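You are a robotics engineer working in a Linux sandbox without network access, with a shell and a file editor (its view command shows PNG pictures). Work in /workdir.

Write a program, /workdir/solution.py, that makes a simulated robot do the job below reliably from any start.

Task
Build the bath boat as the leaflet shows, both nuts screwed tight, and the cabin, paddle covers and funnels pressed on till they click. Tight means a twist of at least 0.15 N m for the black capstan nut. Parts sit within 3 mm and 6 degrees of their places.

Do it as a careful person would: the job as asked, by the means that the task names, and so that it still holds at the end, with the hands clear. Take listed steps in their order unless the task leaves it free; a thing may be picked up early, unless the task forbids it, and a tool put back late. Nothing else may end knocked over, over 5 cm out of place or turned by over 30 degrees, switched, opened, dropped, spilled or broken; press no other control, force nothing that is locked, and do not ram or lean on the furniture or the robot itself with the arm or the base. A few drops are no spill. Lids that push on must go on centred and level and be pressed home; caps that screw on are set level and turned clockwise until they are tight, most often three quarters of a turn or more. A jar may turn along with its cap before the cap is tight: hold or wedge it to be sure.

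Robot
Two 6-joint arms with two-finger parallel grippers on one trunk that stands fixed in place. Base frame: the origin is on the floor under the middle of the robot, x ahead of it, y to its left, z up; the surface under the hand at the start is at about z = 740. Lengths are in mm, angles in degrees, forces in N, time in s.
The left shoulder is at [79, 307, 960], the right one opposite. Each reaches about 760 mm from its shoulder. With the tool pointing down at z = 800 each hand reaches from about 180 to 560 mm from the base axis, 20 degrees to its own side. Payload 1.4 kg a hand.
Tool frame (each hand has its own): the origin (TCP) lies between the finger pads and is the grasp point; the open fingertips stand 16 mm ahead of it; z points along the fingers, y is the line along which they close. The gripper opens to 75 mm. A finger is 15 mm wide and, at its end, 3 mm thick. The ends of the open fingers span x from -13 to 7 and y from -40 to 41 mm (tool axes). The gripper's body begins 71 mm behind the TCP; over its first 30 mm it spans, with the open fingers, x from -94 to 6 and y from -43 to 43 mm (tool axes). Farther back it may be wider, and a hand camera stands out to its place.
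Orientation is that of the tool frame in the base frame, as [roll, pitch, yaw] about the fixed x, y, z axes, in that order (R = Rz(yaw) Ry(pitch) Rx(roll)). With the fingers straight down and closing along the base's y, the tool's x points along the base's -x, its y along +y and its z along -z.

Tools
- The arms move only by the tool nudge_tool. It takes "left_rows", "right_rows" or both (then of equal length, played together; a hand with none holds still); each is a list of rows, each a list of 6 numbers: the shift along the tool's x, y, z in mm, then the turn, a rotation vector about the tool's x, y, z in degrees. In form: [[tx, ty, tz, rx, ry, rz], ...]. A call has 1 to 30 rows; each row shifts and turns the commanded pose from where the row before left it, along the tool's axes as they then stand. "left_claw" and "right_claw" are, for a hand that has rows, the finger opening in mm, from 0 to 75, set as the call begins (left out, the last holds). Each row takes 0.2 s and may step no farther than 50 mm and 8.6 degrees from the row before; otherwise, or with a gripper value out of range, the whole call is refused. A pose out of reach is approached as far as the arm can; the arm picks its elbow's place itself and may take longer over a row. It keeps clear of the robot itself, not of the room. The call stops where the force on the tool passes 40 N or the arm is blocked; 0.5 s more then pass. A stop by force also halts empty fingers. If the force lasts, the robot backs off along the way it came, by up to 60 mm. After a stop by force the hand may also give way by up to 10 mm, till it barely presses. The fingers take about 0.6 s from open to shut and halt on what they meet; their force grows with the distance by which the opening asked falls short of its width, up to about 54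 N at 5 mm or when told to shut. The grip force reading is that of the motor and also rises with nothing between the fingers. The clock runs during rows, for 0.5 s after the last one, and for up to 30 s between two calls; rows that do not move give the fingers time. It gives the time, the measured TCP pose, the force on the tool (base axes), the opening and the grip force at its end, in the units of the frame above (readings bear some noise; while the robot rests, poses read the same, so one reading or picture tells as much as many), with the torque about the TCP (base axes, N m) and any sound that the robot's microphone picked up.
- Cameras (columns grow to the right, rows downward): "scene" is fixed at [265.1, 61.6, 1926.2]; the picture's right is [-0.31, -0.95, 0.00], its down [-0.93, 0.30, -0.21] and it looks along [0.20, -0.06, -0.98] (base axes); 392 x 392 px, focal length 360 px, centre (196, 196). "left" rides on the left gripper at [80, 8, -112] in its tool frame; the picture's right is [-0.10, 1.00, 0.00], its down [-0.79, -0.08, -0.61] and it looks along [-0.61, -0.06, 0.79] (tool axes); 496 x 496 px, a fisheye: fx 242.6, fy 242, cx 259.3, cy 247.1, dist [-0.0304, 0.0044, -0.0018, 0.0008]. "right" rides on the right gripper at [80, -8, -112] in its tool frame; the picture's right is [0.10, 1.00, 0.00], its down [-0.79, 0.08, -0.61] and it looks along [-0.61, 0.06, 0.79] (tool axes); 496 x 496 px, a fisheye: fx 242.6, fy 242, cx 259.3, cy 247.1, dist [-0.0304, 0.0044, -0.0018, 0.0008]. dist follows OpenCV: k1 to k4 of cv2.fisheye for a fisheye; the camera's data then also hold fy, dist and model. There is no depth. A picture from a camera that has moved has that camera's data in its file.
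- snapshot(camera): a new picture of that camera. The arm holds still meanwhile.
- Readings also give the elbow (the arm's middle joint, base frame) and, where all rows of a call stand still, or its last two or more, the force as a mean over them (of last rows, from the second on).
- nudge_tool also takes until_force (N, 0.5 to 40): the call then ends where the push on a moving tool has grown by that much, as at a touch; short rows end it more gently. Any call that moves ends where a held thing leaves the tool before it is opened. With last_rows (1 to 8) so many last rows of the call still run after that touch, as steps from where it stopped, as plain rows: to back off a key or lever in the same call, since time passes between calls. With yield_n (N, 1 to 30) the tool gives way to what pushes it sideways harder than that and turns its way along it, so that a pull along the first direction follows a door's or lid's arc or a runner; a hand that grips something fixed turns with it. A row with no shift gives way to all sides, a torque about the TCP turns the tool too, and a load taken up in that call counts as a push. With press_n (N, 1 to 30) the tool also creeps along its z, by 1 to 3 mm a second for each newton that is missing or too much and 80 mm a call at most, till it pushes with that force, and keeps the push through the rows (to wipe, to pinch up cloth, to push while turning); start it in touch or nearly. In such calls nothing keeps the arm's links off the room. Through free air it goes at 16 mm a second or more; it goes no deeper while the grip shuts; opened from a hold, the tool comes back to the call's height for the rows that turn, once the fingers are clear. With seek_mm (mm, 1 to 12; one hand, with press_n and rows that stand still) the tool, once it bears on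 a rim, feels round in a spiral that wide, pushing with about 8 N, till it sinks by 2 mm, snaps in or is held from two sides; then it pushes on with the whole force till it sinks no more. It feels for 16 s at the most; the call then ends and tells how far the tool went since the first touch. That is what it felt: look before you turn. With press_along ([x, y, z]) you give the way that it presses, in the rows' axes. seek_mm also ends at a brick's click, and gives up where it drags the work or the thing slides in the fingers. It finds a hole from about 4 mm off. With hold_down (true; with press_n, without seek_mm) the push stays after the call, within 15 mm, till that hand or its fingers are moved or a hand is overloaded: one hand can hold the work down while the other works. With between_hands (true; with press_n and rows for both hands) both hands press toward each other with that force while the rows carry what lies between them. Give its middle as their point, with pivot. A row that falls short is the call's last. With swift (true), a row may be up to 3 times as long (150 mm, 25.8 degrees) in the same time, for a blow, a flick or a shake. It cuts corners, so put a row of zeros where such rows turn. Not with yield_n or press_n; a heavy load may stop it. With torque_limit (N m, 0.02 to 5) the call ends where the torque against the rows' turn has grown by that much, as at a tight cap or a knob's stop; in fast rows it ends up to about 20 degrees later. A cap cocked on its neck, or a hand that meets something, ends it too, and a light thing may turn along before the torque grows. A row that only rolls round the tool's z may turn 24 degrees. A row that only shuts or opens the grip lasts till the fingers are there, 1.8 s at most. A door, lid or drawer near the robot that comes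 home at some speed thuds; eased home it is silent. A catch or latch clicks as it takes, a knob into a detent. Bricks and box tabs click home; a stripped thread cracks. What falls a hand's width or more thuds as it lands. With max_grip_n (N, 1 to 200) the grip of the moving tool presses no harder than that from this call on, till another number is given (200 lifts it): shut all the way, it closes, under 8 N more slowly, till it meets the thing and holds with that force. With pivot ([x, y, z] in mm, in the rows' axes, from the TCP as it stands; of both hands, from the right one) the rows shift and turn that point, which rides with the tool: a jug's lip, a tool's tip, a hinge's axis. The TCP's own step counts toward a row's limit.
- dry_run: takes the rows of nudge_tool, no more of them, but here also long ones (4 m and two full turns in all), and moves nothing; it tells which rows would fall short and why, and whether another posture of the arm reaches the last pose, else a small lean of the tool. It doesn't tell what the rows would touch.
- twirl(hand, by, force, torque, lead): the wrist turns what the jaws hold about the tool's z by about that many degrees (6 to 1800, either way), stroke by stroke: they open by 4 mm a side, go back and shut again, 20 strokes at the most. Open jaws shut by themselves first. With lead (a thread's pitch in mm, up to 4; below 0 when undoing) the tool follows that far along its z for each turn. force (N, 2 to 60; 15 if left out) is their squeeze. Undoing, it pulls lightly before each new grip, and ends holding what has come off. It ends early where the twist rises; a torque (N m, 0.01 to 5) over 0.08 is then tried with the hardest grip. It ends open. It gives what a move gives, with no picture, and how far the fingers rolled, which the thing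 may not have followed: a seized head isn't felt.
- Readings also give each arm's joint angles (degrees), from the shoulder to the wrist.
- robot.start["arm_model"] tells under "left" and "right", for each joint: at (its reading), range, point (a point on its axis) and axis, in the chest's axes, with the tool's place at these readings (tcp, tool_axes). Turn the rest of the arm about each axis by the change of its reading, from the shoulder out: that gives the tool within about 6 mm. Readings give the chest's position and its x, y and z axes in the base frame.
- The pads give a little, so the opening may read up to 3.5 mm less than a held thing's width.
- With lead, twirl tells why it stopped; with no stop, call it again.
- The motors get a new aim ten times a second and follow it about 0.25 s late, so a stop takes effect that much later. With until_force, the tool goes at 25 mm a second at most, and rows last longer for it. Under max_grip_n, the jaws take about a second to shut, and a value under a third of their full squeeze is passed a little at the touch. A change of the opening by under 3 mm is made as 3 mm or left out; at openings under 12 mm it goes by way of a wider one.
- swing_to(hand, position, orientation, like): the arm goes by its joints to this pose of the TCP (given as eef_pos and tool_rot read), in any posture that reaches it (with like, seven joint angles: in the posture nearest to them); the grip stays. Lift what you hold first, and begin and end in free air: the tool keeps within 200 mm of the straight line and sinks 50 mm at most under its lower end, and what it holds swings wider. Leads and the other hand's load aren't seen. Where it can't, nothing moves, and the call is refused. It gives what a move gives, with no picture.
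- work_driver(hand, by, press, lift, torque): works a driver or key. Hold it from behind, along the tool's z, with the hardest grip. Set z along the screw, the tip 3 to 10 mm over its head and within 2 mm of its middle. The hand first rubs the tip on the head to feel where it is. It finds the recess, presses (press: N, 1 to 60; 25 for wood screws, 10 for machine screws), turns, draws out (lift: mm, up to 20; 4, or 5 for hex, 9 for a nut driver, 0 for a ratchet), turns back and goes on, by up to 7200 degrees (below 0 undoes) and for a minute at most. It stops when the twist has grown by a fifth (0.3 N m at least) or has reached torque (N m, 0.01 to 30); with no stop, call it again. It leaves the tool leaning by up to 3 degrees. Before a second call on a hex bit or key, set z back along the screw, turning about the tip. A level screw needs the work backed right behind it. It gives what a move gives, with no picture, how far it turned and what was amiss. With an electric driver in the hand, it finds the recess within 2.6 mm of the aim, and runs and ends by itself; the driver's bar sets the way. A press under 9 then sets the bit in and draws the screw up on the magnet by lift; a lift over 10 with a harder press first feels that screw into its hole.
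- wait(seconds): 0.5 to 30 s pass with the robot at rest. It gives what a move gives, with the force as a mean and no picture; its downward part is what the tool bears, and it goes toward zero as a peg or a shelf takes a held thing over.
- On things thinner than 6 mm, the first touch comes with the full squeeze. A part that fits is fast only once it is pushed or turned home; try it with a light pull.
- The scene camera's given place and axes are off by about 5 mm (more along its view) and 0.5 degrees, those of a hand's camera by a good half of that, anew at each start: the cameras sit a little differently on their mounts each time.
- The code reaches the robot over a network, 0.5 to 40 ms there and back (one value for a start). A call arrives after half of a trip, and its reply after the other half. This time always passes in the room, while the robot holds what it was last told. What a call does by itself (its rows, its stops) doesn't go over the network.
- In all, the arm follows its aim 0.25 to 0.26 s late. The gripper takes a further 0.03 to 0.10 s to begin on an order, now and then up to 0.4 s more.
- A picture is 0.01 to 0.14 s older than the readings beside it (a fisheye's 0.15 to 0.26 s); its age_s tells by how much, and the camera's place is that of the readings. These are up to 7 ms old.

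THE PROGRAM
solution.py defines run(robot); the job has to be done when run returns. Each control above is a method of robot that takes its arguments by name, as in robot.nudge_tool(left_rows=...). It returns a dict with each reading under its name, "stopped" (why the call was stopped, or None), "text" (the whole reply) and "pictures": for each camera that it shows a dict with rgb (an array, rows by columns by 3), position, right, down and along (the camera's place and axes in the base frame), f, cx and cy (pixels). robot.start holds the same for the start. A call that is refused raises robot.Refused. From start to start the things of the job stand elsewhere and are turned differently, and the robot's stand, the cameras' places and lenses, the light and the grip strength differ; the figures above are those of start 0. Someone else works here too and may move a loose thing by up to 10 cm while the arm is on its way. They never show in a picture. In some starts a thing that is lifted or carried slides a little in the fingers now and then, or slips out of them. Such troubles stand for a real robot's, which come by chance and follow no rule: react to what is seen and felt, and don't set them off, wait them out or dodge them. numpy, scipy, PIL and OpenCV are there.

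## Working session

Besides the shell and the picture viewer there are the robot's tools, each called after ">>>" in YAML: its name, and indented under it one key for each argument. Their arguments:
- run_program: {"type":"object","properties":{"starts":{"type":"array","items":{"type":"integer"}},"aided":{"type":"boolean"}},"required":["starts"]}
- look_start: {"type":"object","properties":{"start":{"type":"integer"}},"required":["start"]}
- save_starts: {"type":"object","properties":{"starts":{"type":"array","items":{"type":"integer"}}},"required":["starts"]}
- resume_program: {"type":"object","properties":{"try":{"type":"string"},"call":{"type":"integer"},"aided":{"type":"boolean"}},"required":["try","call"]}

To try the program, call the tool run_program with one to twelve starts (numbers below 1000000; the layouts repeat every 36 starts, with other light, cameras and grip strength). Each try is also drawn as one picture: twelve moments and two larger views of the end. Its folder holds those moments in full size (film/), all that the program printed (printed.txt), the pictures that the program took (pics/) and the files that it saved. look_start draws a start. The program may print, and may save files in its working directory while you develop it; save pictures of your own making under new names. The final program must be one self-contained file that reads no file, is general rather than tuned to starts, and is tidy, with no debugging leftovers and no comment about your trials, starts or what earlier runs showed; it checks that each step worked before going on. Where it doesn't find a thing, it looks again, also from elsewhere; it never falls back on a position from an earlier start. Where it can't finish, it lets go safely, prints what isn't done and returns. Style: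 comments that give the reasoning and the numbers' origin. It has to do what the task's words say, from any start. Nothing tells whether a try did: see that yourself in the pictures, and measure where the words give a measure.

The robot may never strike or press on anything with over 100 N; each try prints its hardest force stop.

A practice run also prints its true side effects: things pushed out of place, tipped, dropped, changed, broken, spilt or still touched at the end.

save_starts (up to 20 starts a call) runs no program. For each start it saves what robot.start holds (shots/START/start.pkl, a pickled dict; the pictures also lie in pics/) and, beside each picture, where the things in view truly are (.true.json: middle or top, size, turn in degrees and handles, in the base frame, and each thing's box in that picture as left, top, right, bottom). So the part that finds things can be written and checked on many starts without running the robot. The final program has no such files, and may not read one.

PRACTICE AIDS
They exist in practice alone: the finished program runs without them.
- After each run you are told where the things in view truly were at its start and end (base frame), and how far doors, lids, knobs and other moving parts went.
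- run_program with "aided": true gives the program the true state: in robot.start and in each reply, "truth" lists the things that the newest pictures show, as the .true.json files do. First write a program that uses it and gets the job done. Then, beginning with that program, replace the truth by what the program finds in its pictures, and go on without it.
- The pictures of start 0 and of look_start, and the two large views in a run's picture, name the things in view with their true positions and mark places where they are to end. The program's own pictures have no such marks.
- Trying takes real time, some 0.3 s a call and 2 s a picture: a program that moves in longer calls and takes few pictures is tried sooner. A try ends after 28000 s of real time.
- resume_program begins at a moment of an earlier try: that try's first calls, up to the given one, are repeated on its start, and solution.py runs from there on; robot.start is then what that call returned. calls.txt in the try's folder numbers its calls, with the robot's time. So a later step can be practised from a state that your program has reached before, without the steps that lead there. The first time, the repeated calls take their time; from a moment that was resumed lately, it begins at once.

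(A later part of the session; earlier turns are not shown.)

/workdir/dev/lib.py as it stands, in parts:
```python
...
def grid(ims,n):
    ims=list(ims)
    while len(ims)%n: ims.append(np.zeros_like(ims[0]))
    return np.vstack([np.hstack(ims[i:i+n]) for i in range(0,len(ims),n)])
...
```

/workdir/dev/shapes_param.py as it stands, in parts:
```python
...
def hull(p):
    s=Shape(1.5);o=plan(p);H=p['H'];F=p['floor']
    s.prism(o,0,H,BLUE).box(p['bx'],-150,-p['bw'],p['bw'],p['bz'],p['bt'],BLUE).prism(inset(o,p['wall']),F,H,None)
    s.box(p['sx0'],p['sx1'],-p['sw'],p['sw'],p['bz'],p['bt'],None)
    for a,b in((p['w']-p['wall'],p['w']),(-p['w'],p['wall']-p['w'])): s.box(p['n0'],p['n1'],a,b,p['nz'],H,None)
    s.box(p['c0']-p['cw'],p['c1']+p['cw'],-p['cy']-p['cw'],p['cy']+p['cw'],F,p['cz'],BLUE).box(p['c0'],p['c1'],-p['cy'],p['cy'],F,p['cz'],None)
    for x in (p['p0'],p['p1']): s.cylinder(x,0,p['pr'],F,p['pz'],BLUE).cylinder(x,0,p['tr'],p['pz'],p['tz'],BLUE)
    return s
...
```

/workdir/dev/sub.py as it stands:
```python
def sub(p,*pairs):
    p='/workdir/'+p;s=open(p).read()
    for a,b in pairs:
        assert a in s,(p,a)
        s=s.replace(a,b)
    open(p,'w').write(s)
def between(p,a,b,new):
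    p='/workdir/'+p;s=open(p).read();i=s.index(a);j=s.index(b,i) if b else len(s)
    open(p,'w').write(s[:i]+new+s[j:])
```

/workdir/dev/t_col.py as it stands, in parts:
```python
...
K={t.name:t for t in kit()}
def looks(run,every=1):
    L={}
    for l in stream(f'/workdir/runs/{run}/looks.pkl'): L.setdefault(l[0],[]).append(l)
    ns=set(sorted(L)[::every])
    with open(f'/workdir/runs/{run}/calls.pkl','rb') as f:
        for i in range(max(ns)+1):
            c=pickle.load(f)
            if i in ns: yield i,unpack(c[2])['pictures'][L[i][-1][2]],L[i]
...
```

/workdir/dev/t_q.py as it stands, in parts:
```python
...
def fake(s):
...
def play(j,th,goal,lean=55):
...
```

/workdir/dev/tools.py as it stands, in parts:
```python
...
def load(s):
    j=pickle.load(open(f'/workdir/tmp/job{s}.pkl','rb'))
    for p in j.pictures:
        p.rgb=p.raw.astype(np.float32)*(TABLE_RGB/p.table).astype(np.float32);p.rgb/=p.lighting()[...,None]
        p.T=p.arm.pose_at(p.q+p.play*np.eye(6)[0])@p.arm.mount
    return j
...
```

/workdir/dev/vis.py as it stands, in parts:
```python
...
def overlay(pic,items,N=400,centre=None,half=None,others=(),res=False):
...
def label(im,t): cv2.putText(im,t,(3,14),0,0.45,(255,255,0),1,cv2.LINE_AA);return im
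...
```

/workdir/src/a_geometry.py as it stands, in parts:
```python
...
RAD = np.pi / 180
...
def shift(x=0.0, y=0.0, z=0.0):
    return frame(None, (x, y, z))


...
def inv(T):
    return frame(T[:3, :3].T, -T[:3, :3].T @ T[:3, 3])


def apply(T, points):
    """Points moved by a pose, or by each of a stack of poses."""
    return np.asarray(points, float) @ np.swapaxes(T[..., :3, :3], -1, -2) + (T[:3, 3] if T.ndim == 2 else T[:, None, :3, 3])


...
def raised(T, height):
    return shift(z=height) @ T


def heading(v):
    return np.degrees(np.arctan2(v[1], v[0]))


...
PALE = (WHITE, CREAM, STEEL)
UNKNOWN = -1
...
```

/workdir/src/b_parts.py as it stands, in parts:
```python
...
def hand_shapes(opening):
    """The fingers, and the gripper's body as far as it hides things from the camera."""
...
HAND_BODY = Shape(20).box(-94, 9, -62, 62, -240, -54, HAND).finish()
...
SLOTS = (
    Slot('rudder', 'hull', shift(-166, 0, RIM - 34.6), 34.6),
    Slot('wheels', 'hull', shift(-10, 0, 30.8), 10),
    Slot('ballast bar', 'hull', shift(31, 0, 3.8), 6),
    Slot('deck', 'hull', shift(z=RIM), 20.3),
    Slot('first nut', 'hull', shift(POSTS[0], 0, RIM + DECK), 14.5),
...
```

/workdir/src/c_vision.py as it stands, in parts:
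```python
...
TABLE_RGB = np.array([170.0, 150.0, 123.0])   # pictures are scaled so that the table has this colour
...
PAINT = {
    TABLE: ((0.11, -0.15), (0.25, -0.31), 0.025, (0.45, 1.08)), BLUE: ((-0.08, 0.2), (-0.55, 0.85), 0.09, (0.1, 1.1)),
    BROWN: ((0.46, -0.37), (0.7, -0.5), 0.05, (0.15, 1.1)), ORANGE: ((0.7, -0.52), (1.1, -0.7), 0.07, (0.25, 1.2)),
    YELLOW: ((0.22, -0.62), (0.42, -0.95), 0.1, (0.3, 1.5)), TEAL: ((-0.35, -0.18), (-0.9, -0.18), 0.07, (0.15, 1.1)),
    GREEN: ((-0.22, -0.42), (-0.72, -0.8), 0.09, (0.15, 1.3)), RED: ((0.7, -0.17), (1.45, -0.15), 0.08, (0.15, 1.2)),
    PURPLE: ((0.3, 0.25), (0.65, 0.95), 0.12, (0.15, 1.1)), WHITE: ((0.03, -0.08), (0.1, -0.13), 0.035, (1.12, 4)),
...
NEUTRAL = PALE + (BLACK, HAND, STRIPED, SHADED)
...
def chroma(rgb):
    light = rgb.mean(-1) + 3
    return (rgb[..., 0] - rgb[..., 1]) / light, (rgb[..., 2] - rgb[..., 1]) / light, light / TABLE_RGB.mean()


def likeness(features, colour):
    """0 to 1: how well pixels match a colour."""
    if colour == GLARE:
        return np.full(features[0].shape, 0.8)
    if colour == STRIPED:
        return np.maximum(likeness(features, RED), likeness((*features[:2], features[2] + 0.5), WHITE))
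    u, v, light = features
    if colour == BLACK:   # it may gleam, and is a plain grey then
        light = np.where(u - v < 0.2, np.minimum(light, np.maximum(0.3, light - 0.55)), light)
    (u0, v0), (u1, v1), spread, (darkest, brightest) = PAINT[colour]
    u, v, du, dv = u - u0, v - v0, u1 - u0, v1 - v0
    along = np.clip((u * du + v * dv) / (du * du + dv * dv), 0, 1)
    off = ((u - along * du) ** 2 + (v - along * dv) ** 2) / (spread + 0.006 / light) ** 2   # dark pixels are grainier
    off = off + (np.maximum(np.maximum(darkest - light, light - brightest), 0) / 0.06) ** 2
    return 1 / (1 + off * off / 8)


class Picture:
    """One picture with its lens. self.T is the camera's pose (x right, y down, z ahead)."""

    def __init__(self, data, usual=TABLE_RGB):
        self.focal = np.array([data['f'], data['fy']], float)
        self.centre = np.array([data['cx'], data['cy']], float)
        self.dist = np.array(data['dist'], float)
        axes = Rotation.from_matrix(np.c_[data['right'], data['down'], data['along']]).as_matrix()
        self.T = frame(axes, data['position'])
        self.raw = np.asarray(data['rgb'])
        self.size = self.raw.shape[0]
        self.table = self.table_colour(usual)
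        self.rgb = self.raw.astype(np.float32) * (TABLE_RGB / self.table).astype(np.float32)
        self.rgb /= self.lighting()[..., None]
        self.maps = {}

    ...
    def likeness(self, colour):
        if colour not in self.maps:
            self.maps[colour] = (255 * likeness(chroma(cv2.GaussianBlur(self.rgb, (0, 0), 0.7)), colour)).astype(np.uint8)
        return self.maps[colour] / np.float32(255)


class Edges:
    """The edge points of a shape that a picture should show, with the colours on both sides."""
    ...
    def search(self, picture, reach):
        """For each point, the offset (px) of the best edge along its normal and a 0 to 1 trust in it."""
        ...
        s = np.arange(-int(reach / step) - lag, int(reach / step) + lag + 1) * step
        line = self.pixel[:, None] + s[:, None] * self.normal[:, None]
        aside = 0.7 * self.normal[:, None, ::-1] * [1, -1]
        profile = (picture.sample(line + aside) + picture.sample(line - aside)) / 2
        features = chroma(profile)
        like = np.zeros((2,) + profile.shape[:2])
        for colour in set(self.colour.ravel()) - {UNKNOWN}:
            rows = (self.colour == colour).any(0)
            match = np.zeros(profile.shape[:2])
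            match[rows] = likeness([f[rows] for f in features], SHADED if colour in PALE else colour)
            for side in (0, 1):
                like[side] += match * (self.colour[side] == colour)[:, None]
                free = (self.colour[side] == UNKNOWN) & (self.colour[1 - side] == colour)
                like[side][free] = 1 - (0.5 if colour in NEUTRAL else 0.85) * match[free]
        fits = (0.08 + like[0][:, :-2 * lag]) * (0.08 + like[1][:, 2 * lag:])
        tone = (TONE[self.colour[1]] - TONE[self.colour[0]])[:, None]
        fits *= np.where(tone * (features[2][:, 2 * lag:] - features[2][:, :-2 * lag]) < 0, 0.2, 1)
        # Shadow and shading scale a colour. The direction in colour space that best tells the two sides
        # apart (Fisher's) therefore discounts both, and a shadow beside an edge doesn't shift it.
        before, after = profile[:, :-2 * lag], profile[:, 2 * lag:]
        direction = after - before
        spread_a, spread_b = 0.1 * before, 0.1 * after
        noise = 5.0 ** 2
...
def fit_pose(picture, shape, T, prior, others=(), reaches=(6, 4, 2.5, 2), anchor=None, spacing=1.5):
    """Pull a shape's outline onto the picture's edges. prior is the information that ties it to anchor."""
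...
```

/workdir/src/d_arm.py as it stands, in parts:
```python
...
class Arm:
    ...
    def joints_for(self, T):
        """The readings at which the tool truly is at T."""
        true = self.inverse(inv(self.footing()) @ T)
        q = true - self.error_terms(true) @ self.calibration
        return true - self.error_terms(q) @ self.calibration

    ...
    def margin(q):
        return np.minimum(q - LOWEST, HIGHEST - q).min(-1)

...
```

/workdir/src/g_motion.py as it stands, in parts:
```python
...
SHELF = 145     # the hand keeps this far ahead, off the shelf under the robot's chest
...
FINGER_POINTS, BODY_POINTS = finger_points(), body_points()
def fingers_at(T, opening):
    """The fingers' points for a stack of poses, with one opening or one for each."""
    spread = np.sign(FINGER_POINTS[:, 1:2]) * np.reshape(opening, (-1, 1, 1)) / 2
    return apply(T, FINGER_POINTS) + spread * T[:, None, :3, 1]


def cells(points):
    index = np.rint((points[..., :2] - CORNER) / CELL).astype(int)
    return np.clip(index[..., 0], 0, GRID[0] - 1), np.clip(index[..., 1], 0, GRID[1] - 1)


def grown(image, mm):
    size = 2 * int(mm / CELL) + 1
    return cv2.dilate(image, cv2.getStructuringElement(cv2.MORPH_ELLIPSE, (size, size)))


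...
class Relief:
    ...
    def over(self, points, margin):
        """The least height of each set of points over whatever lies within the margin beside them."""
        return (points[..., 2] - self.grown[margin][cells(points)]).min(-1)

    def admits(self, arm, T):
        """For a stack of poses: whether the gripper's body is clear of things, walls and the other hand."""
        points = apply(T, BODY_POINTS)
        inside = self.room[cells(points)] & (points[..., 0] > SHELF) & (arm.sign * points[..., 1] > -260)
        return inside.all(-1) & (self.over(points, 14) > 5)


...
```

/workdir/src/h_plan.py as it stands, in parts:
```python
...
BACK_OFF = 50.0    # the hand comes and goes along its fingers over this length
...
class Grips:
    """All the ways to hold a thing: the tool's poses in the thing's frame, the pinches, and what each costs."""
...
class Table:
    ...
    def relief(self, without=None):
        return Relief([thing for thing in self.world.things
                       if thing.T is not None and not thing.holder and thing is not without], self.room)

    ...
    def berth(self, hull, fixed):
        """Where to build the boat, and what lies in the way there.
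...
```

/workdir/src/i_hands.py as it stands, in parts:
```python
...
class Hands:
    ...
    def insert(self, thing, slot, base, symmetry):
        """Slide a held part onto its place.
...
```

```bash
cd /workdir/dev; export OMP_NUM_THREADS=1; cat > t_u.py <<'EOF'
from t_q import *
import t_q
def upto(s,name):
    j=fake(s);hull=j.part['hull']
    B,block=j.table.berth(hull,[j.part['holder'],j.part['deck']])
    for th in block: play(j,th,None)
    if B is not None: hull.T=B
    for sl in SLOTS:
        th=j.part[sl.part];goal=j.part[sl.base].T@sl.T
        if sl.part==name: return j,th,goal
        th.T=goal
def table(j,th,P,play):
    g=Grips(th);rel=j.table.relief(th)
    for arm in j.world.arms:
        T=((P@th.symmetries)[:,None]@g.poses).reshape(-1,4,4);op=np.minimum(np.tile(g.widths+play,len(th.symmetries)),75)
        lean=np.arccos(np.clip(-T[:,2,2],-1,1))/RAD
        tips=T[:,2,3]+16*T[:,2,2]-6*np.abs(T[:,2,0])-(op/2+3)*np.abs(T[:,2,1])
        back=T@shift(z=-BACK_OFF);M=arm.margin(arm.joints_for(np.stack([T,back,raised(T,45)])))
        pts=np.concatenate([fingers_at(p,op) for p in(T,(T+back)/2,back)],1)
        B=apply(T,BODY_POINTS);Bb=apply(back,BODY_POINTS)
        F=np.array([tips>740.8,M[0]>3,M.min(0)>3,rel.room[cells(B)].all(1)&rel.room[cells(Bb)].all(1),B[...,0].min(1)>SHELF,Bb[...,0].min(1)>SHELF,rel.admits(arm,T)&rel.admits(arm,back),rel.over(pts,2)>.8,np.zeros(len(T),bool)])
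        first=F.argmin(0);o={}
        for k in np.flatnonzero(lean<60):
            key=(int(round(lean[k]))*int(np.sign(T[k,0,2])),'camlow' if T[k,2,0]<0 else 'camup');o[key]=max(o.get(key,0),first[k])
        print('  ',arm.side,' '.join(f"{a}{b[3]}:{['tips','-','reach2','room','shelf','shelf2','body','fing','OK'][v]}" for (a,b),v in sorted(o.items()) if v>1))
if __name__=='__main__':
  for a in sys.argv[1:]:
    s,name=a.split(':');j,th,goal=upto(int(s),name);print(a,j.part['hull'].T[:2,3],heading(j.part['hull'].T[:,0]),'max h',j.table.relief(th).height.max());table(j,th,th.T,14);print('  goal');table(j,th,goal,8)
EOF
python3 t_u.py "0:green cover" "9:red cover" 2:rudder 6:rudder 16:rudder 18:rudder
```

```text
0:green cover [410.  24.] 78.0 max h 838.5
   left 30l:OK 40l:OK 50l:body 50u:room 60l:body
   right 
  goal
   left -60l:body -60u:body -50l:fing -50u:body -40l:fing -40u:body -30l:fing -30u:fing -20l:fing -20u:fing -10l:fing -10u:fing 0u:fing 10l:fing 20l:fing 30l:fing 40l:fing 50l:fing 60l:fing
   right 0u:reach2 10l:fing 20l:fing 30l:fing 40l:fing 50l:fing 60l:fing
9:red cover [402.   0.] -96.00000000000001 max h 838.5
   left -40u:reach2 -30u:OK -20u:OK -10u:OK 0u:OK 10l:OK 10u:room 20l:OK 20u:room 30l:OK 30u:room 40l:OK 40u:room 50l:room 50u:room 60l:room 60u:room
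   right 
  goal
   left -60l:body -60u:body -50l:fing -50u:body -40l:fing -40u:body -30l:fing -30u:fing -20l:fing -20u:fing -10l:fing 0u:fing 10l:fing 20l:fing 30l:fing 40l:fing 50l:fing 60l:fing
   right 0u:reach2 10l:fing 20l:fing 30l:fing 40l:fing 50l:fing 60l:fing
2:rudder [386.  48.] 72.0 max h 827.0
   left 42l:body 52l:OK
   right -18u:reach2 -8u:OK 2l:OK 12l:OK 22l:OK 32l:OK 42l:body 52l:OK
  goal
   left 10l:OK 20l:OK 30l:OK 40l:shelf2 50l:shelf2 60l:shelf
   right -40u:reach2 -30u:OK -20u:OK -10u:OK 0u:OK 10l:OK 20l:OK 20u:OK 30l:OK 30u:shelf 40l:shelf2 40u:shelf 50l:shelf2 50u:shelf 60l:shelf 60u:shelf
6:rudder [394.  12.] -90.0 max h 827.0
   left 
   right 48l:OK 58l:body
  goal
   left -20u:reach2 -10u:OK 0u:OK 10l:OK 20l:OK 30l:OK 40l:OK
   right 40l:OK 50l:OK 60l:OK
16:rudder [394. -60.] 114.00000000000001 max h 827.0
   left 
   right 22l:OK 32l:OK 42l:body 52l:body
  goal
   left 
   right -10u:reach2 0u:OK 10l:OK 20l:OK 30l:OK 40l:OK 50l:reach2
18:rudder [394. -60.] -72.0 max h 827.0
   left 
   right -18u:reach2 -8u:room 2l:OK 12l:OK 22l:OK 32l:OK 42l:body 52l:body
  goal
   left -30u:reach2 -20u:OK -10u:OK 0u:OK 10l:OK 20l:OK 20u:OK 30l:OK 30u:shelf2 40l:fing 40u:shelf 50l:shelf2 50u:shelf 60l:shelf2 60u:shelf
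   right 10l:OK 20l:OK 30l:OK 40l:fing 50l:shelf2 60l:shelf2
```

```bash
cd /workdir/dev; export OMP_NUM_THREADS=1; cat > /tmp/d.py <<'EOF'
import sys;sys.path.insert(0,'/workdir/dev')
from t_u import *
j,th,goal=upto(0,'green cover');rel=j.table.relief(th);g=Grips(th)
T=goal@g.poses;k=[i for i in range(len(T)) if T[i,2,2]<-0.999 and g.widths[i]>50]
for i in k:
    p=fingers_at(T[i:i+1],64)[0];d=p[:,2]-rel.grown[2][cells(p)];m=d.argmin();print(d[m],apply(inv(goal),p[m]),rel.grown[2][cells(p[m])]-goal[2,3])
i,jj=cells(goal[:3,3]);h=rel.height[i-40:i+40,jj-40:jj+40];out(cv2.applyColorMap(cv2.resize(((h-740)*2.5).astype(np.uint8),None,fx=6,fy=6,interpolation=0),cv2.COLORMAP_JET))
j,th,goal=upto(18,'rudder');rel=j.table.relief(th);g=Grips(th)
T=goal@g.poses;k=[i for i in range(len(T)) if abs(T[i,2,2]+np.cos(40*RAD))<0.01 and T[i,2,0]<0 and T[i,0,2]>0]
for i in k:
    p=fingers_at(T[i:i+1],35)[0];d=p[:,2]-rel.grown[2][cells(p)];m=d.argmin();print(d[m],apply(inv(goal),p[m]),rel.grown[2][cells(p[m])]-goal[2,3])
EOF
python3 /tmp/d.py
```

```text
7.0 [32.01  2.1   7.  ] 0.0
9.5 [32.01  2.1   9.5 ] 0.0
-21.0 [-32.01  18.34  13.  ] 34.0
-18.5 [-32.01  18.34  15.5 ] 34.0
-2.0779296930082864 [-17.51   2.02  32.52] 34.60001220703123
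0.2202036363486286 [-17.51   0.09  34.82] 34.60001220703123
2.135314744146058 [-17.51  -1.52  36.74] 34.60001220703123
```

```bash
cd /workdir/dev; export OMP_NUM_THREADS=1; cat > t_sc.py <<'EOF'
# scores at logged poses (right) and 4 mm off (wrong)
from t_col import *
import os
def data():
    f='/workdir/tmp/sc.pkl'
    if os.path.exists(f): return pickle.load(open(f,'rb'))
    D=[]
    for run,e in (('019_start9',3),('022_start9',2),('023_start9',4),('014_start4',2)):
        try: D+=[(run,i,d,ls) for i,d,ls in looks(run,e)]
        except Exception as x: print(run,x)
    pickle.dump(D,open(f,'wb'));return D
def score(p,shape,T,others): return fit_pose(p,shape,T,np.diag(1/np.array([.3,.3,.6,.4,.4,.3])**2),others,(2,2))
if __name__=='__main__':
  S={};usual=TABLE_RGB;rng=np.random.default_rng(0)
  for run,i,d,ls in data():
    _,T,side,mount,op,_,_,_,_,poses=ls[-1];p=Picture(d,usual);usual=p.table;p.T=T
    for l in ls:
        n=l[5];others=[(hand_shapes(op),inv(mount)),(HAND_BODY,inv(mount))]+[(K[k].shape,poses[k]) for k in poses if k!=n]
        if run[:3]=='023' and 'nut' in n and i>25: continue
        f=score(p,K[n].shape,l[6],others)
        if f.length<50: continue
        a=rng.uniform(0,6.3);w=score(p,K[n].shape,inv(T)@shift(4*np.cos(a),4*np.sin(a))@T@l[6],others)
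        S.setdefault(n.split()[-1]+('^' if (T@l[6])[2,3]>783 else ''),[]).append((f.score,f.support,w.score,w.support,i))
  for n,v in S.items():
    v=np.array(v);print(f'{n:9s}{len(v):3d} right',v[:,:2].mean(0),'min',v[:,:2].min(0),int(v[v[:,0].argmin(),4]),'wrong',v[:,2:4].mean(0),'max',v[:,2:4].max(0))
EOF
python3 t_sc.py
cat > t_ed.py <<'EOF'
# which edge points match: green good, red bad;  args run n:name ...
from t_sc import *
def draw(run,n,name,half=None,N=440):
    i,d,ls=[x for x in looks(run) if x[0]==n][0]
    _,T,side,mount,op,_,_,_,_,poses=ls[-1];p=Picture(d);p.T=T;l=[l for l in ls if name in l[5]][0];k=l[5]
    others=[(hand_shapes(op),inv(mount)),(HAND_BODY,inv(mount))]+[(K[x].shape,poses[x]) for x in poses if x!=k]
    f=score(p,K[k].shape,l[6],others);e=Edges(p,K[k].shape,f.T,others);off,tr=e.search(p,2);good=tr*np.exp(-.5*(off/.7)**2)
    c=(e.pixel.min(0)+e.pixel.max(0))/2;half=np.ptp(e.pixel,axis=0).max()/2+8;im=overlay(p,[],N,c,half);s=N/2/half
    for q,g,b,t in zip((e.pixel-c)*s+N/2,good,e.border,tr): cv2.circle(im,tuple(q.round().astype(int)),1 if b else 0,(0,255,0) if g>.5 else (0,200,255) if t>.5 else (255,0,0),-1)
    return label(im,f'{n} {f.score:.2f}/{f.support:.2f}')
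if __name__=='__main__': out(grid([draw(sys.argv[1],int(a.split(':')[0]),a.split(':')[1]) for a in sys.argv[2:]],3))
EOF
python3 t_ed.py 022_start9 73:deck 119:nut 253:cover 203:cabin 16:bar 56:deck
```

```text
rudder    11 right [0.8  0.74] min [0.71 0.6 ] 99 wrong [0.21 0.17] max [0.42 0.45]
rudder^    1 right [0.76 0.67] min [0.76 0.67] 92 wrong [0.53 0.48] max [0.53 0.48]
hull      21 right [0.84 0.76] min [0.77 0.57] 92 wrong [0.47 0.29] max [0.78 0.73]
wheels     2 right [0.57 0.56] min [0.5  0.51] 110 wrong [0.1  0.11] max [0.12 0.12]
wheels^    1 right [0.16 0.07] min [0.16 0.07] 127 wrong [0.03 0.06] max [0.03 0.06]
bar        4 right [0.43 0.42] min [0.15 0.26] 21 wrong [0.1  0.14] max [0.3  0.17]
deck      18 right [0.72 0.51] min [0.47 0.2 ] 73 wrong [0.17 0.07] max [0.6  0.21]
deck^      2 right [0.61 0.32] min [0.61 0.29] 45 wrong [0.32 0.06] max [0.55 0.08]
nut        7 right [0.71 0.69] min [0.62 0.6 ] 88 wrong [0.14 0.22] max [0.25 0.26]
nut^       6 right [0.38 0.39] min [0.34 0.34] 14 wrong [0.04 0.16] max [0.07 0.19]
cabin      6 right [0.55 0.49] min [0.37 0.31] 180 wrong [0.21 0.15] max [0.66 0.42]
cabin^     4 right [0.57 0.44] min [0.5  0.36] 201 wrong [0.23 0.06] max [0.42 0.11]
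cover      8 right [0.86 0.79] min [0.78 0.7 ] 286 wrong [0.39 0.15] max [0.61 0.22]
cover^     3 right [0.47 0.39] min [0.29 0.27] 251 wrong [0.11 0.14] max [0.26 0.15]
wheelhouse  1 right [0.01 0.09] min [0.01 0.09] 66 wrong [0.01 0.11] max [0.01 0.11]
```

View /workdir/tmp/m.png

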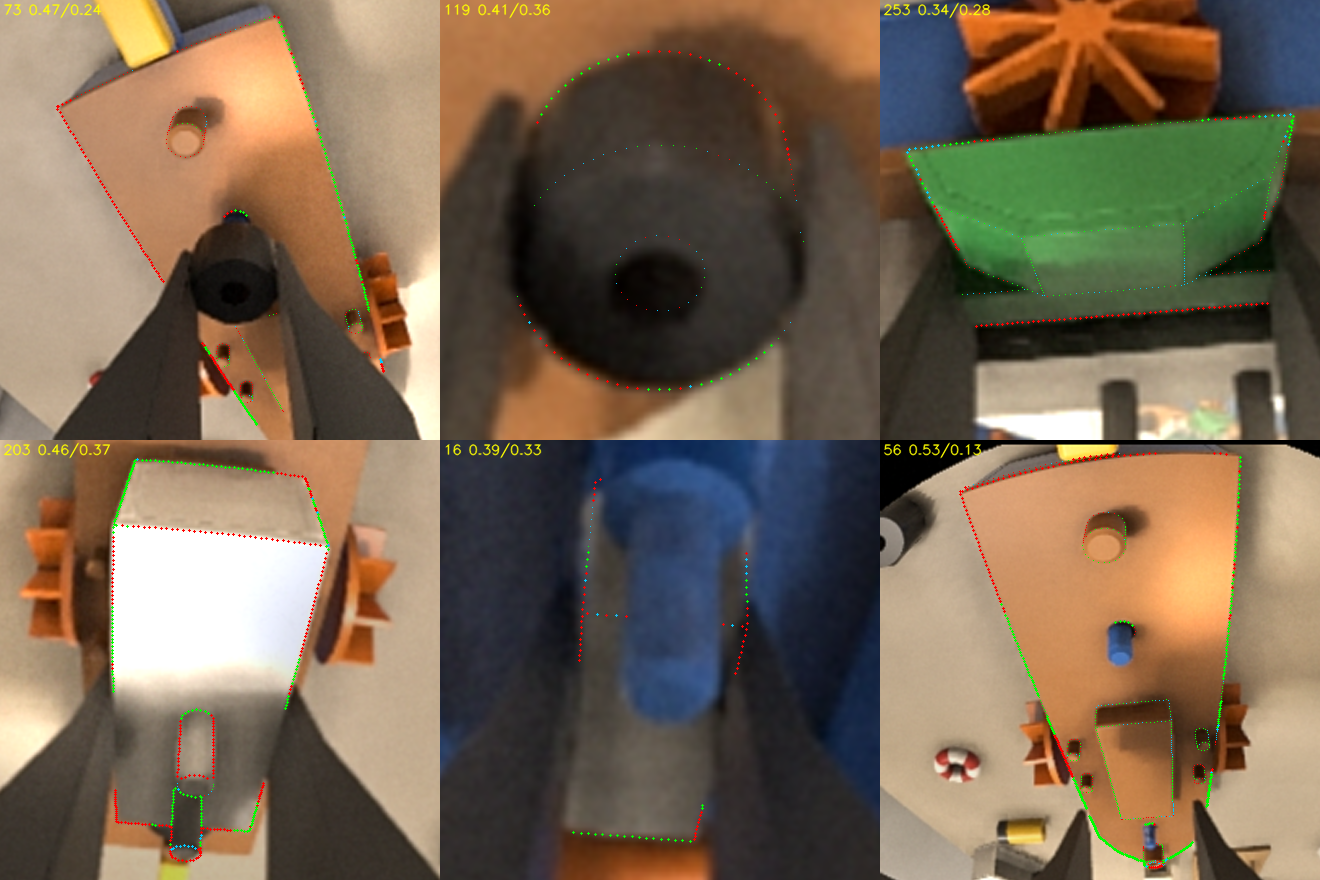

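```bash
cd /workdir; export OMP_NUM_THREADS=1; cat > /tmp/e.py <<'EOF'
import sys; sys.path.insert(0,'dev')
from sub import sub, between
between('src/c_vision.py',"def likeness(features","class Picture",'''def likeness(features, colour, lenient=False):
    """0 to 1: how well pixels match a colour. Lenient, it lets deep shade pass, and sheen that halves the chroma."""
    if colour == GLARE:
        return np.full(features[0].shape, 0.8)
    if colour == STRIPED:
        return np.maximum(likeness(features, RED, lenient), likeness((*features[:2], features[2] + 0.5), WHITE, lenient))
    u, v, light = features
    if colour == BLACK:   # it may gleam, and is a plain grey then
        light = np.where(u - v < 0.2, np.minimum(light, np.maximum(0.3, light - 0.55)), light)
    (u0, v0), (u1, v1), spread, (darkest, brightest) = PAINT[colour]
    grain = 0.006 / light   # dark pixels are grainier
    if lenient:
        u0, v0, spread, grain = (u0 + 0.06) / 2, (v0 - 0.06) / 2, 1.25 * spread, 2.5 * grain
        darkest, brightest = 0.3 * darkest, 1.4 * brightest
    u, v, du, dv = u - u0, v - v0, u1 - u0, v1 - v0
    along = np.clip((u * du + v * dv) / (du * du + dv * dv), 0, 1)
    off = ((u - along * du) ** 2 + (v - along * dv) ** 2) / (spread + grain) ** 2
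    off = off + (np.maximum(np.maximum(darkest - light, light - brightest), 0) / 0.06) ** 2
    return 1 / (1 + off * off / 8)


''')
sub('src/c_vision.py',("""            match = np.zeros(profile.shape[:2])
            match[rows] = likeness([f[rows] for f in features], SHADED if colour in PALE else colour)
            for side in (0, 1):
                like[side] += match * (self.colour[side] == colour)[:, None]
                free = (self.colour[side] == UNKNOWN) & (self.colour[1 - side] == colour)
                like[side][free] = 1 - (0.5 if colour in NEUTRAL else 0.85) * match[free]
""","""            sure, may = np.zeros_like(like)
            sure[rows], may[rows] = (likeness([f[rows] for f in features], SHADED if colour in PALE else colour, lenient)
                                     for lenient in (False, True))
            for side in (0, 1):
                like[side] += may * (self.colour[side] == colour)[:, None]
                free = (self.colour[side] == UNKNOWN) & (self.colour[1 - side] == colour)
                like[side][free] = 1 - (0.5 if colour in NEUTRAL else 0.85) * sure[free]
"""),
("""        self.rgb = self.raw.astype(np.float32) * (TABLE_RGB / self.table).astype(np.float32)
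""","""        gain = (TABLE_RGB / self.table).astype(np.float32)
        self.rgb = self.raw * gain
        self.rgb[(self.raw > 248).all(-1)] = 255 * gain.min()   # burnt out, so there is no cast to undo
"""))
EOF
python3 /tmp/e.py; cd dev; python3 t_sc.py; python3 t_ed.py 022_start9 73:deck 119:nut 253:cover 203:cabin 16:bar 56:deck
```

```text
rudder    11 right [0.82 0.77] min [0.73 0.6 ] 64 wrong [0.24 0.18] max [0.47 0.47]
rudder^    1 right [0.83 0.75] min [0.83 0.75] 92 wrong [0.6  0.52] max [0.6  0.52]
hull      21 right [0.86 0.78] min [0.81 0.58] 38 wrong [0.48 0.3 ] max [0.78 0.74]
wheels     2 right [0.68 0.66] min [0.56 0.56] 110 wrong [0.16 0.13] max [0.19 0.16]
wheels^    1 right [0.32 0.08] min [0.32 0.08] 127 wrong [0.15 0.06] max [0.15 0.06]
bar        4 right [0.48 0.46] min [0.24 0.33] 21 wrong [0.13 0.14] max [0.3  0.17]
deck      18 right [0.85 0.72] min [0.74 0.57] 41 wrong [0.21 0.09] max [0.66 0.23]
deck^      2 right [0.83 0.71] min [0.82 0.7 ] 45 wrong [0.39 0.1 ] max [0.66 0.14]
nut        7 right [0.73 0.72] min [0.62 0.65] 88 wrong [0.14 0.22] max [0.25 0.26]
nut^       6 right [0.54 0.52] min [0.52 0.5 ] 14 wrong [0.08 0.19] max [0.14 0.24]
cabin      6 right [0.59 0.55] min [0.47 0.31] 180 wrong [0.23 0.16] max [0.67 0.43]
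cabin^     4 right [0.72 0.63] min [0.67 0.51] 157 wrong [0.27 0.09] max [0.47 0.12]
cover      8 right [0.88 0.82] min [0.84 0.74] 286 wrong [0.42 0.17] max [0.64 0.25]
cover^     3 right [0.67 0.64] min [0.62 0.58] 251 wrong [0.28 0.16] max [0.44 0.17]
wheelhouse  1 right [0.01 0.09] min [0.01 0.09] 66 wrong [0.02 0.11] max [0.02 0.11]
```

View /workdir/tmp/m.png

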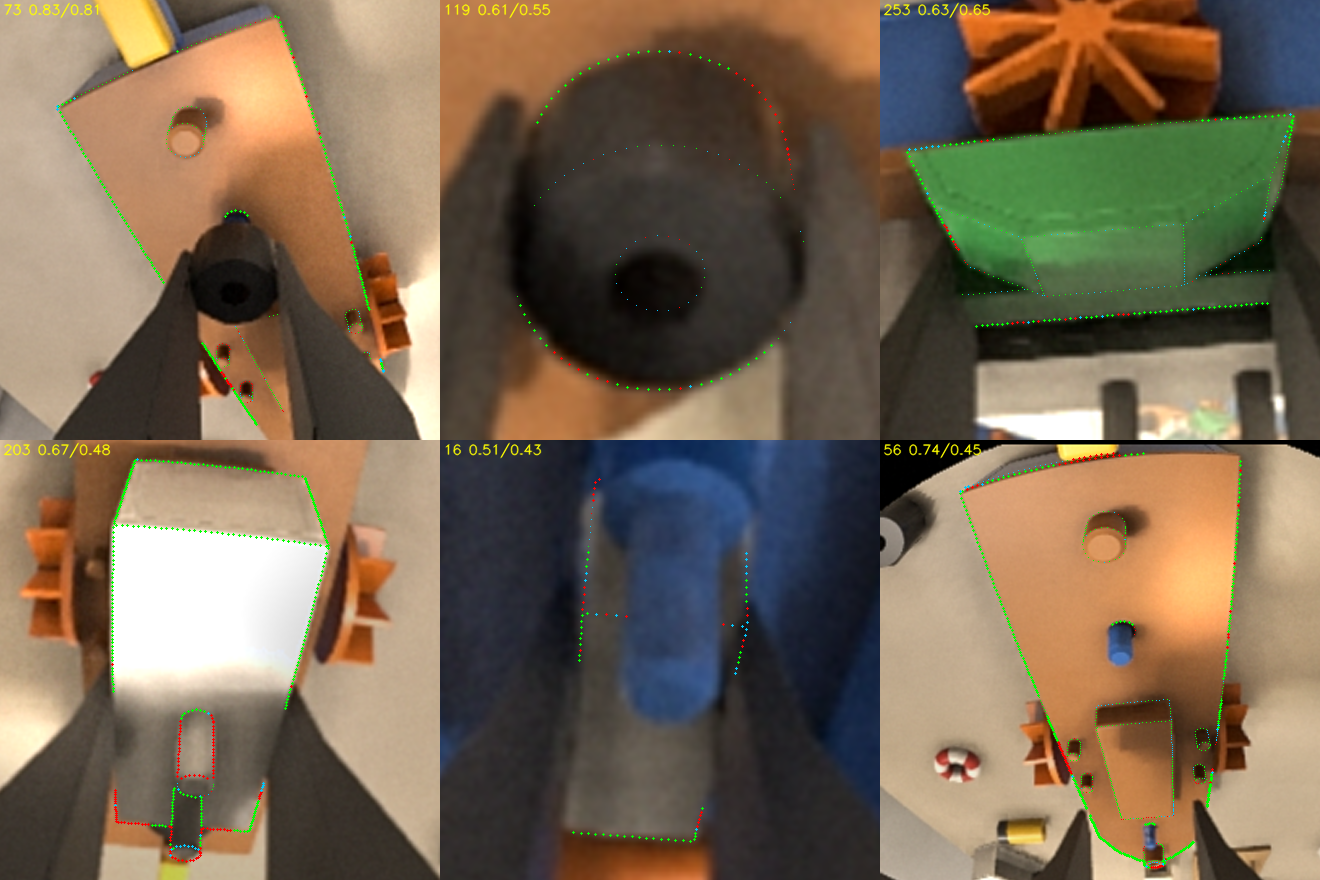

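```bash
cd /workdir; cat dev/t_f.py; ls -la tmp/*.pkl | awk '{print $5,$9}'; cut -c1-170 runs/019_start9/log.txt | head -90
```

```text
from tools import *
ims=[]
for s in map(int,sys.argv[1:]):
    j=Job(Replay(f'013_start{s}'));t0=time.time();j.survey();t1=time.time();j.take_stock();TR=truths(s)
    print('==',s,round(t1-t0),round(time.time()-t1))
    for th in j.things[:-1]:
        if th.T is None: print(th.name,'MISSING',end='|');continue
        c=[np.array(t['centre']) for n,t in TR.items() if n.split()[-1]==th.name.split()[-1]]
        print(th.name[-6:],min([th.middle()-x for x in c],key=np.linalg.norm).round().astype(int) if c else None,end='|')
    H=j.table.relief().height
    im=np.dstack([j.table.room*90+(H-740)*3,j.table.ground*120+(H-740)*2,(H>740)*200]).clip(0,255).astype(np.uint8)[::-1,::-1]
    ims.append(im)
    j.robot=j.world.robot=None
    for a in j.world.arms: a.robot=None
    for p in j.pictures: p.maps={};p.rgb=None
    pickle.dump(j,open(f'/workdir/tmp/job{s}.pkl','wb'))
out(grid(ims,2))
340 tmp/arm_006_start2.pkl
415 tmp/arm_007_start3.pkl
1276092 tmp/cal1.pkl
1276092 tmp/cal4.pkl
1118082 tmp/col.pkl
3870 tmp/fing.pkl
22750943 tmp/job1.pkl
22691315 tmp/job11.pkl
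22691345 tmp/job16.pkl
22691315 tmp/job8.pkl
122154 tmp/obs.pkl
2904 tmp/par.pkl
55010213 tmp/sc.pkl
resumed /workdir/runs/014_start9/state1.pkl
== 2 rudder call 64
 pick rudder right at [ 410. -214.] lean 2 w 27 skew 0 cost 10.0 call 64
  #3 see rudde 0.78/0.70/239 wob [ 0.1 -0.2 -0.5]
  #5 see rudde 0.79/0.77/248 wob [ 0.   0.  -0.3]
  #13 see rudde 0.72/0.63/252 wob [ 0.  0. -0.]
  held: span 26.6 pinch [ 3.3 -0.1 13. ] planned [ 0.  0. 11.] turned [-0.3  0.7 -0.7]
 put rudder at [ 328. -220.] lean 1 call 77
  #16 see rudde 0.72/0.59/255 wob [ 0.  0. -0.]
  #22 see rudde 0.76/0.65/240 wob [ 0.1  0.  -0.7]
 pick rudder right at [ 327. -221.] lean 32 w 27 skew 0 cost 6.3 call 86
  #24 see rudde 0.63/0.41/195 wob [-0.  -0.1 -0.1]
  #26 see rudde 0.78/0.68/188 wob [-0.   0.1 -0.7]
  #30 see rudde 0.70/0.62/214 wob [-0.   0.  -0.1]
  held: span 26.6 pinch [-0.6 -0.  12.9] planned [ 0.   0.  13.5] turned [-0.4  0.2  0.1]
 put rudder at [244.   8.] lean 32 call 94
  #32 see rudde 0.85/0.80/181 wob [-0.  0. -0.]
  #40 see rudde 0.67/0.45/196 wob [ 0.1 -0.1 -0.1]
 pick rudder right at [242.  11.] lean 32 w 27 skew 0 cost 6.2 call 104
  #42 see rudde 0.72/0.55/197 wob [ 0.  -0.1 -0.1]
  #44 see rudde 0.85/0.75/188 wob [ 0.   0.2 -0.6]
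  #52 see rudde 0.86/0.68/184 wob [ 0.  0. -0.]
  held: span 26.6 pinch [ 0.1 -0.1 13. ] planned [ 0.   0.  13.5] turned [-0.  -0.4 -0.1]
 put rudder at [244.   8.] lean 32 call 116
  #54 see rudde 0.84/0.78/183 wob [ 0.  0. -0.]
  #61 see rudde 0.72/0.52/198 wob [-0.  -0.   0.2]
 pick rudder right at [244.  10.] lean 32 w 27 skew 0 cost 6.2 call 125
  #64 see rudde 0.71/0.52/194 wob [ 0.1 -0.1 -0. ]
  #67 see rudde 0.83/0.67/191 wob [-0.1  0.2 -0.6]
  #71 see rudde 0.83/0.65/185 wob [-0.   0.  -0.1]
  held: span 26.6 pinch [ 0.3 -0.1 12.6] planned [ 0.   0.  13.5] turned [-0.3 -0.1 -0.2]
 put rudder at [244.   8.] lean 32 call 135
  #73 see rudde 0.83/0.77/185 wob [-0.  0. -0.]
  #79 see rudde 0.70/0.54/196 wob [ 0.  -0.   0.2]
 pick rudder right at [244.  10.] lean 32 w 27 skew 0 cost 6.2 call 143
  #81 see rudde 0.72/0.54/197 wob [ 0.  -0.   0.1]
  #83 see rudde 0.82/0.69/186 wob [-0.1  0.2 -0.5]
  #87 see rudde 0.85/0.65/187 wob [-0.  0. -0.]
  held: span 26.6 pinch [ 0.9 -0.1 12.5] planned [ 0.   0.  13.5] turned [-0.2  0.3 -0.2]
 insert rudder lean 50 call 151
  #90 see rudde 0.77/0.69/221 hull 0.72/0.45/784 wob [-0.   0.1 -1.1]
  #92 see rudde 0.76/0.71/220 hull 0.72/0.46/760 wob [ 0.1  0.  -0.3]
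  #94 see rudde 0.69/0.65/213 hull 0.74/0.51/752 wob [-0.9  0.3  0.3]
   hover [ 0.1 -2.4 36.7] [-2.1 -1.9 37.1] [-0.3  0.9 -0.2]
  #96 see rudde 0.71/0.69/220 hull 0.71/0.50/751 wob [-1.   0.4  0.5]
   hover [-0.5 -0.3 36.2] [-1.  -0.2 36.3] [-0.   0.7 -0. ]
   down [-1.2 -0.3 31.8] [-0.9 -1.4  0.5]
   home [3.2 1.3 2.5] [-0.5 -0.9  2.2]
  #99 see rudde 0.66/0.69/166 hull 0.72/0.42/725 wob [-1.  -0.4 -0.1]
   seen [2.9 0.4 2. ] [ 0.3 -0.5 -0.1]
  #103 see hull 0.76/0.57/725 rudde 0.56/0.50/154 wob [-0.2 -0.5 -0.9]
   final [1.  0.2 1. ] [ 0.1 -0.6 -0. ]
   cpu 6
== 3 wheels call 167
 pick wheels right at [ 486. -302.] lean 0 w 12.8 skew 0 cost 0.2 call 167
  #108 see wheel 0.54/0.45/278 wob [0.4 0.5 0.9]
  #110 see wheel 0.52/0.44/287 wob [0.2 0.2 1.1]
  #118 see wheel 0.64/0.49/222 wob [0.  0.  0.1]
  held: span 12.6 pinch [-0.2  0.2  9.2] planned [0. 0. 8.] turned [ 0.  -0.5 -0.2]
 insert wheels lean 0 call 182
  #121 see wheel 0.51/0.41/227 hull 0.84/0.70/963 rudde 0.66/0.65/94 wob [-0.  -0.2 -0.1]
  #127 see wheel! 0.16/0.08/230 hull 0.85/0.73/1000 rudde 0.81/0.80/95 wob [ 0.1 -0.2  0.8]
  #129 see wheel! 0.17/0.07/241 hull 0.84/0.75/1063 rudde 0.84/0.80/94 wob [-0.1 -0.5  0.3]
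   hover [-0.9  0.1 13.8] [-1.2 -0.4 13.2] [-0.1  0.1 -0.1]
   down [-0.4 -0.2  4.7] [-0.7 -0.7  0.5]
   home [ 0.2 -0.4  1.5] [0.6 0.6 3.8]
  #132 see wheel! 0.20/0.07/248 hull 0.81/0.47/1150 rudde 0.80/0.77/100 wob [-0.3 -0.1  0.2]
   seen [-0.1  0.1  1.5] [-0.1 -0.2  0. ]
  #136 see hull 0.83/0.57/1005 rudde 0.77/0.78/93 wheel 0.62/0.52/276 wob [ 0.1 -0.2  0.1]
   final [-0.3  0.  -0.3] [-0.  -0.1 -0.1]
   cpu 2
== 4 ballast bar call 200
 pick ballast bar right at [ 328. -334.] lean 0 w 17.6 skew 0 cost 0.2 call 200
  #142 see bar! 0.42/0.29/241 wob [ 0. -0.  0.]
Traceback (most recent call last):
  File "<string>", line 62, in drive
  File "solution.py", line 1834, in <lambda>
    return [('survey',lambda:(job.survey(),job.take_stock())),('moor',job.moor)]+[(s.part,lambda s=s:job.mount(s)) for s in SLOTS]
                                                                                                     ~~~~~~~~~^^^
  File "solution.py", line 1824, in mount
    symmetry = self.fetch(thing, base.T @ slot.T, 3 if 'nut' in slot.part else 55)
  File "solution.py", line 1797, in fetch
    self.hands.pick(thing, hold)
    ~~~~~~~~~~~~~~~^^^^^^^^^^^^^
  File "<string>", line 10, in g
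  File "solution.py", line 1623, in pick
    raise Setback(f'the {thing.name} is not where it was')
<run_path>.Setback: the ballast bar is not where it was
```

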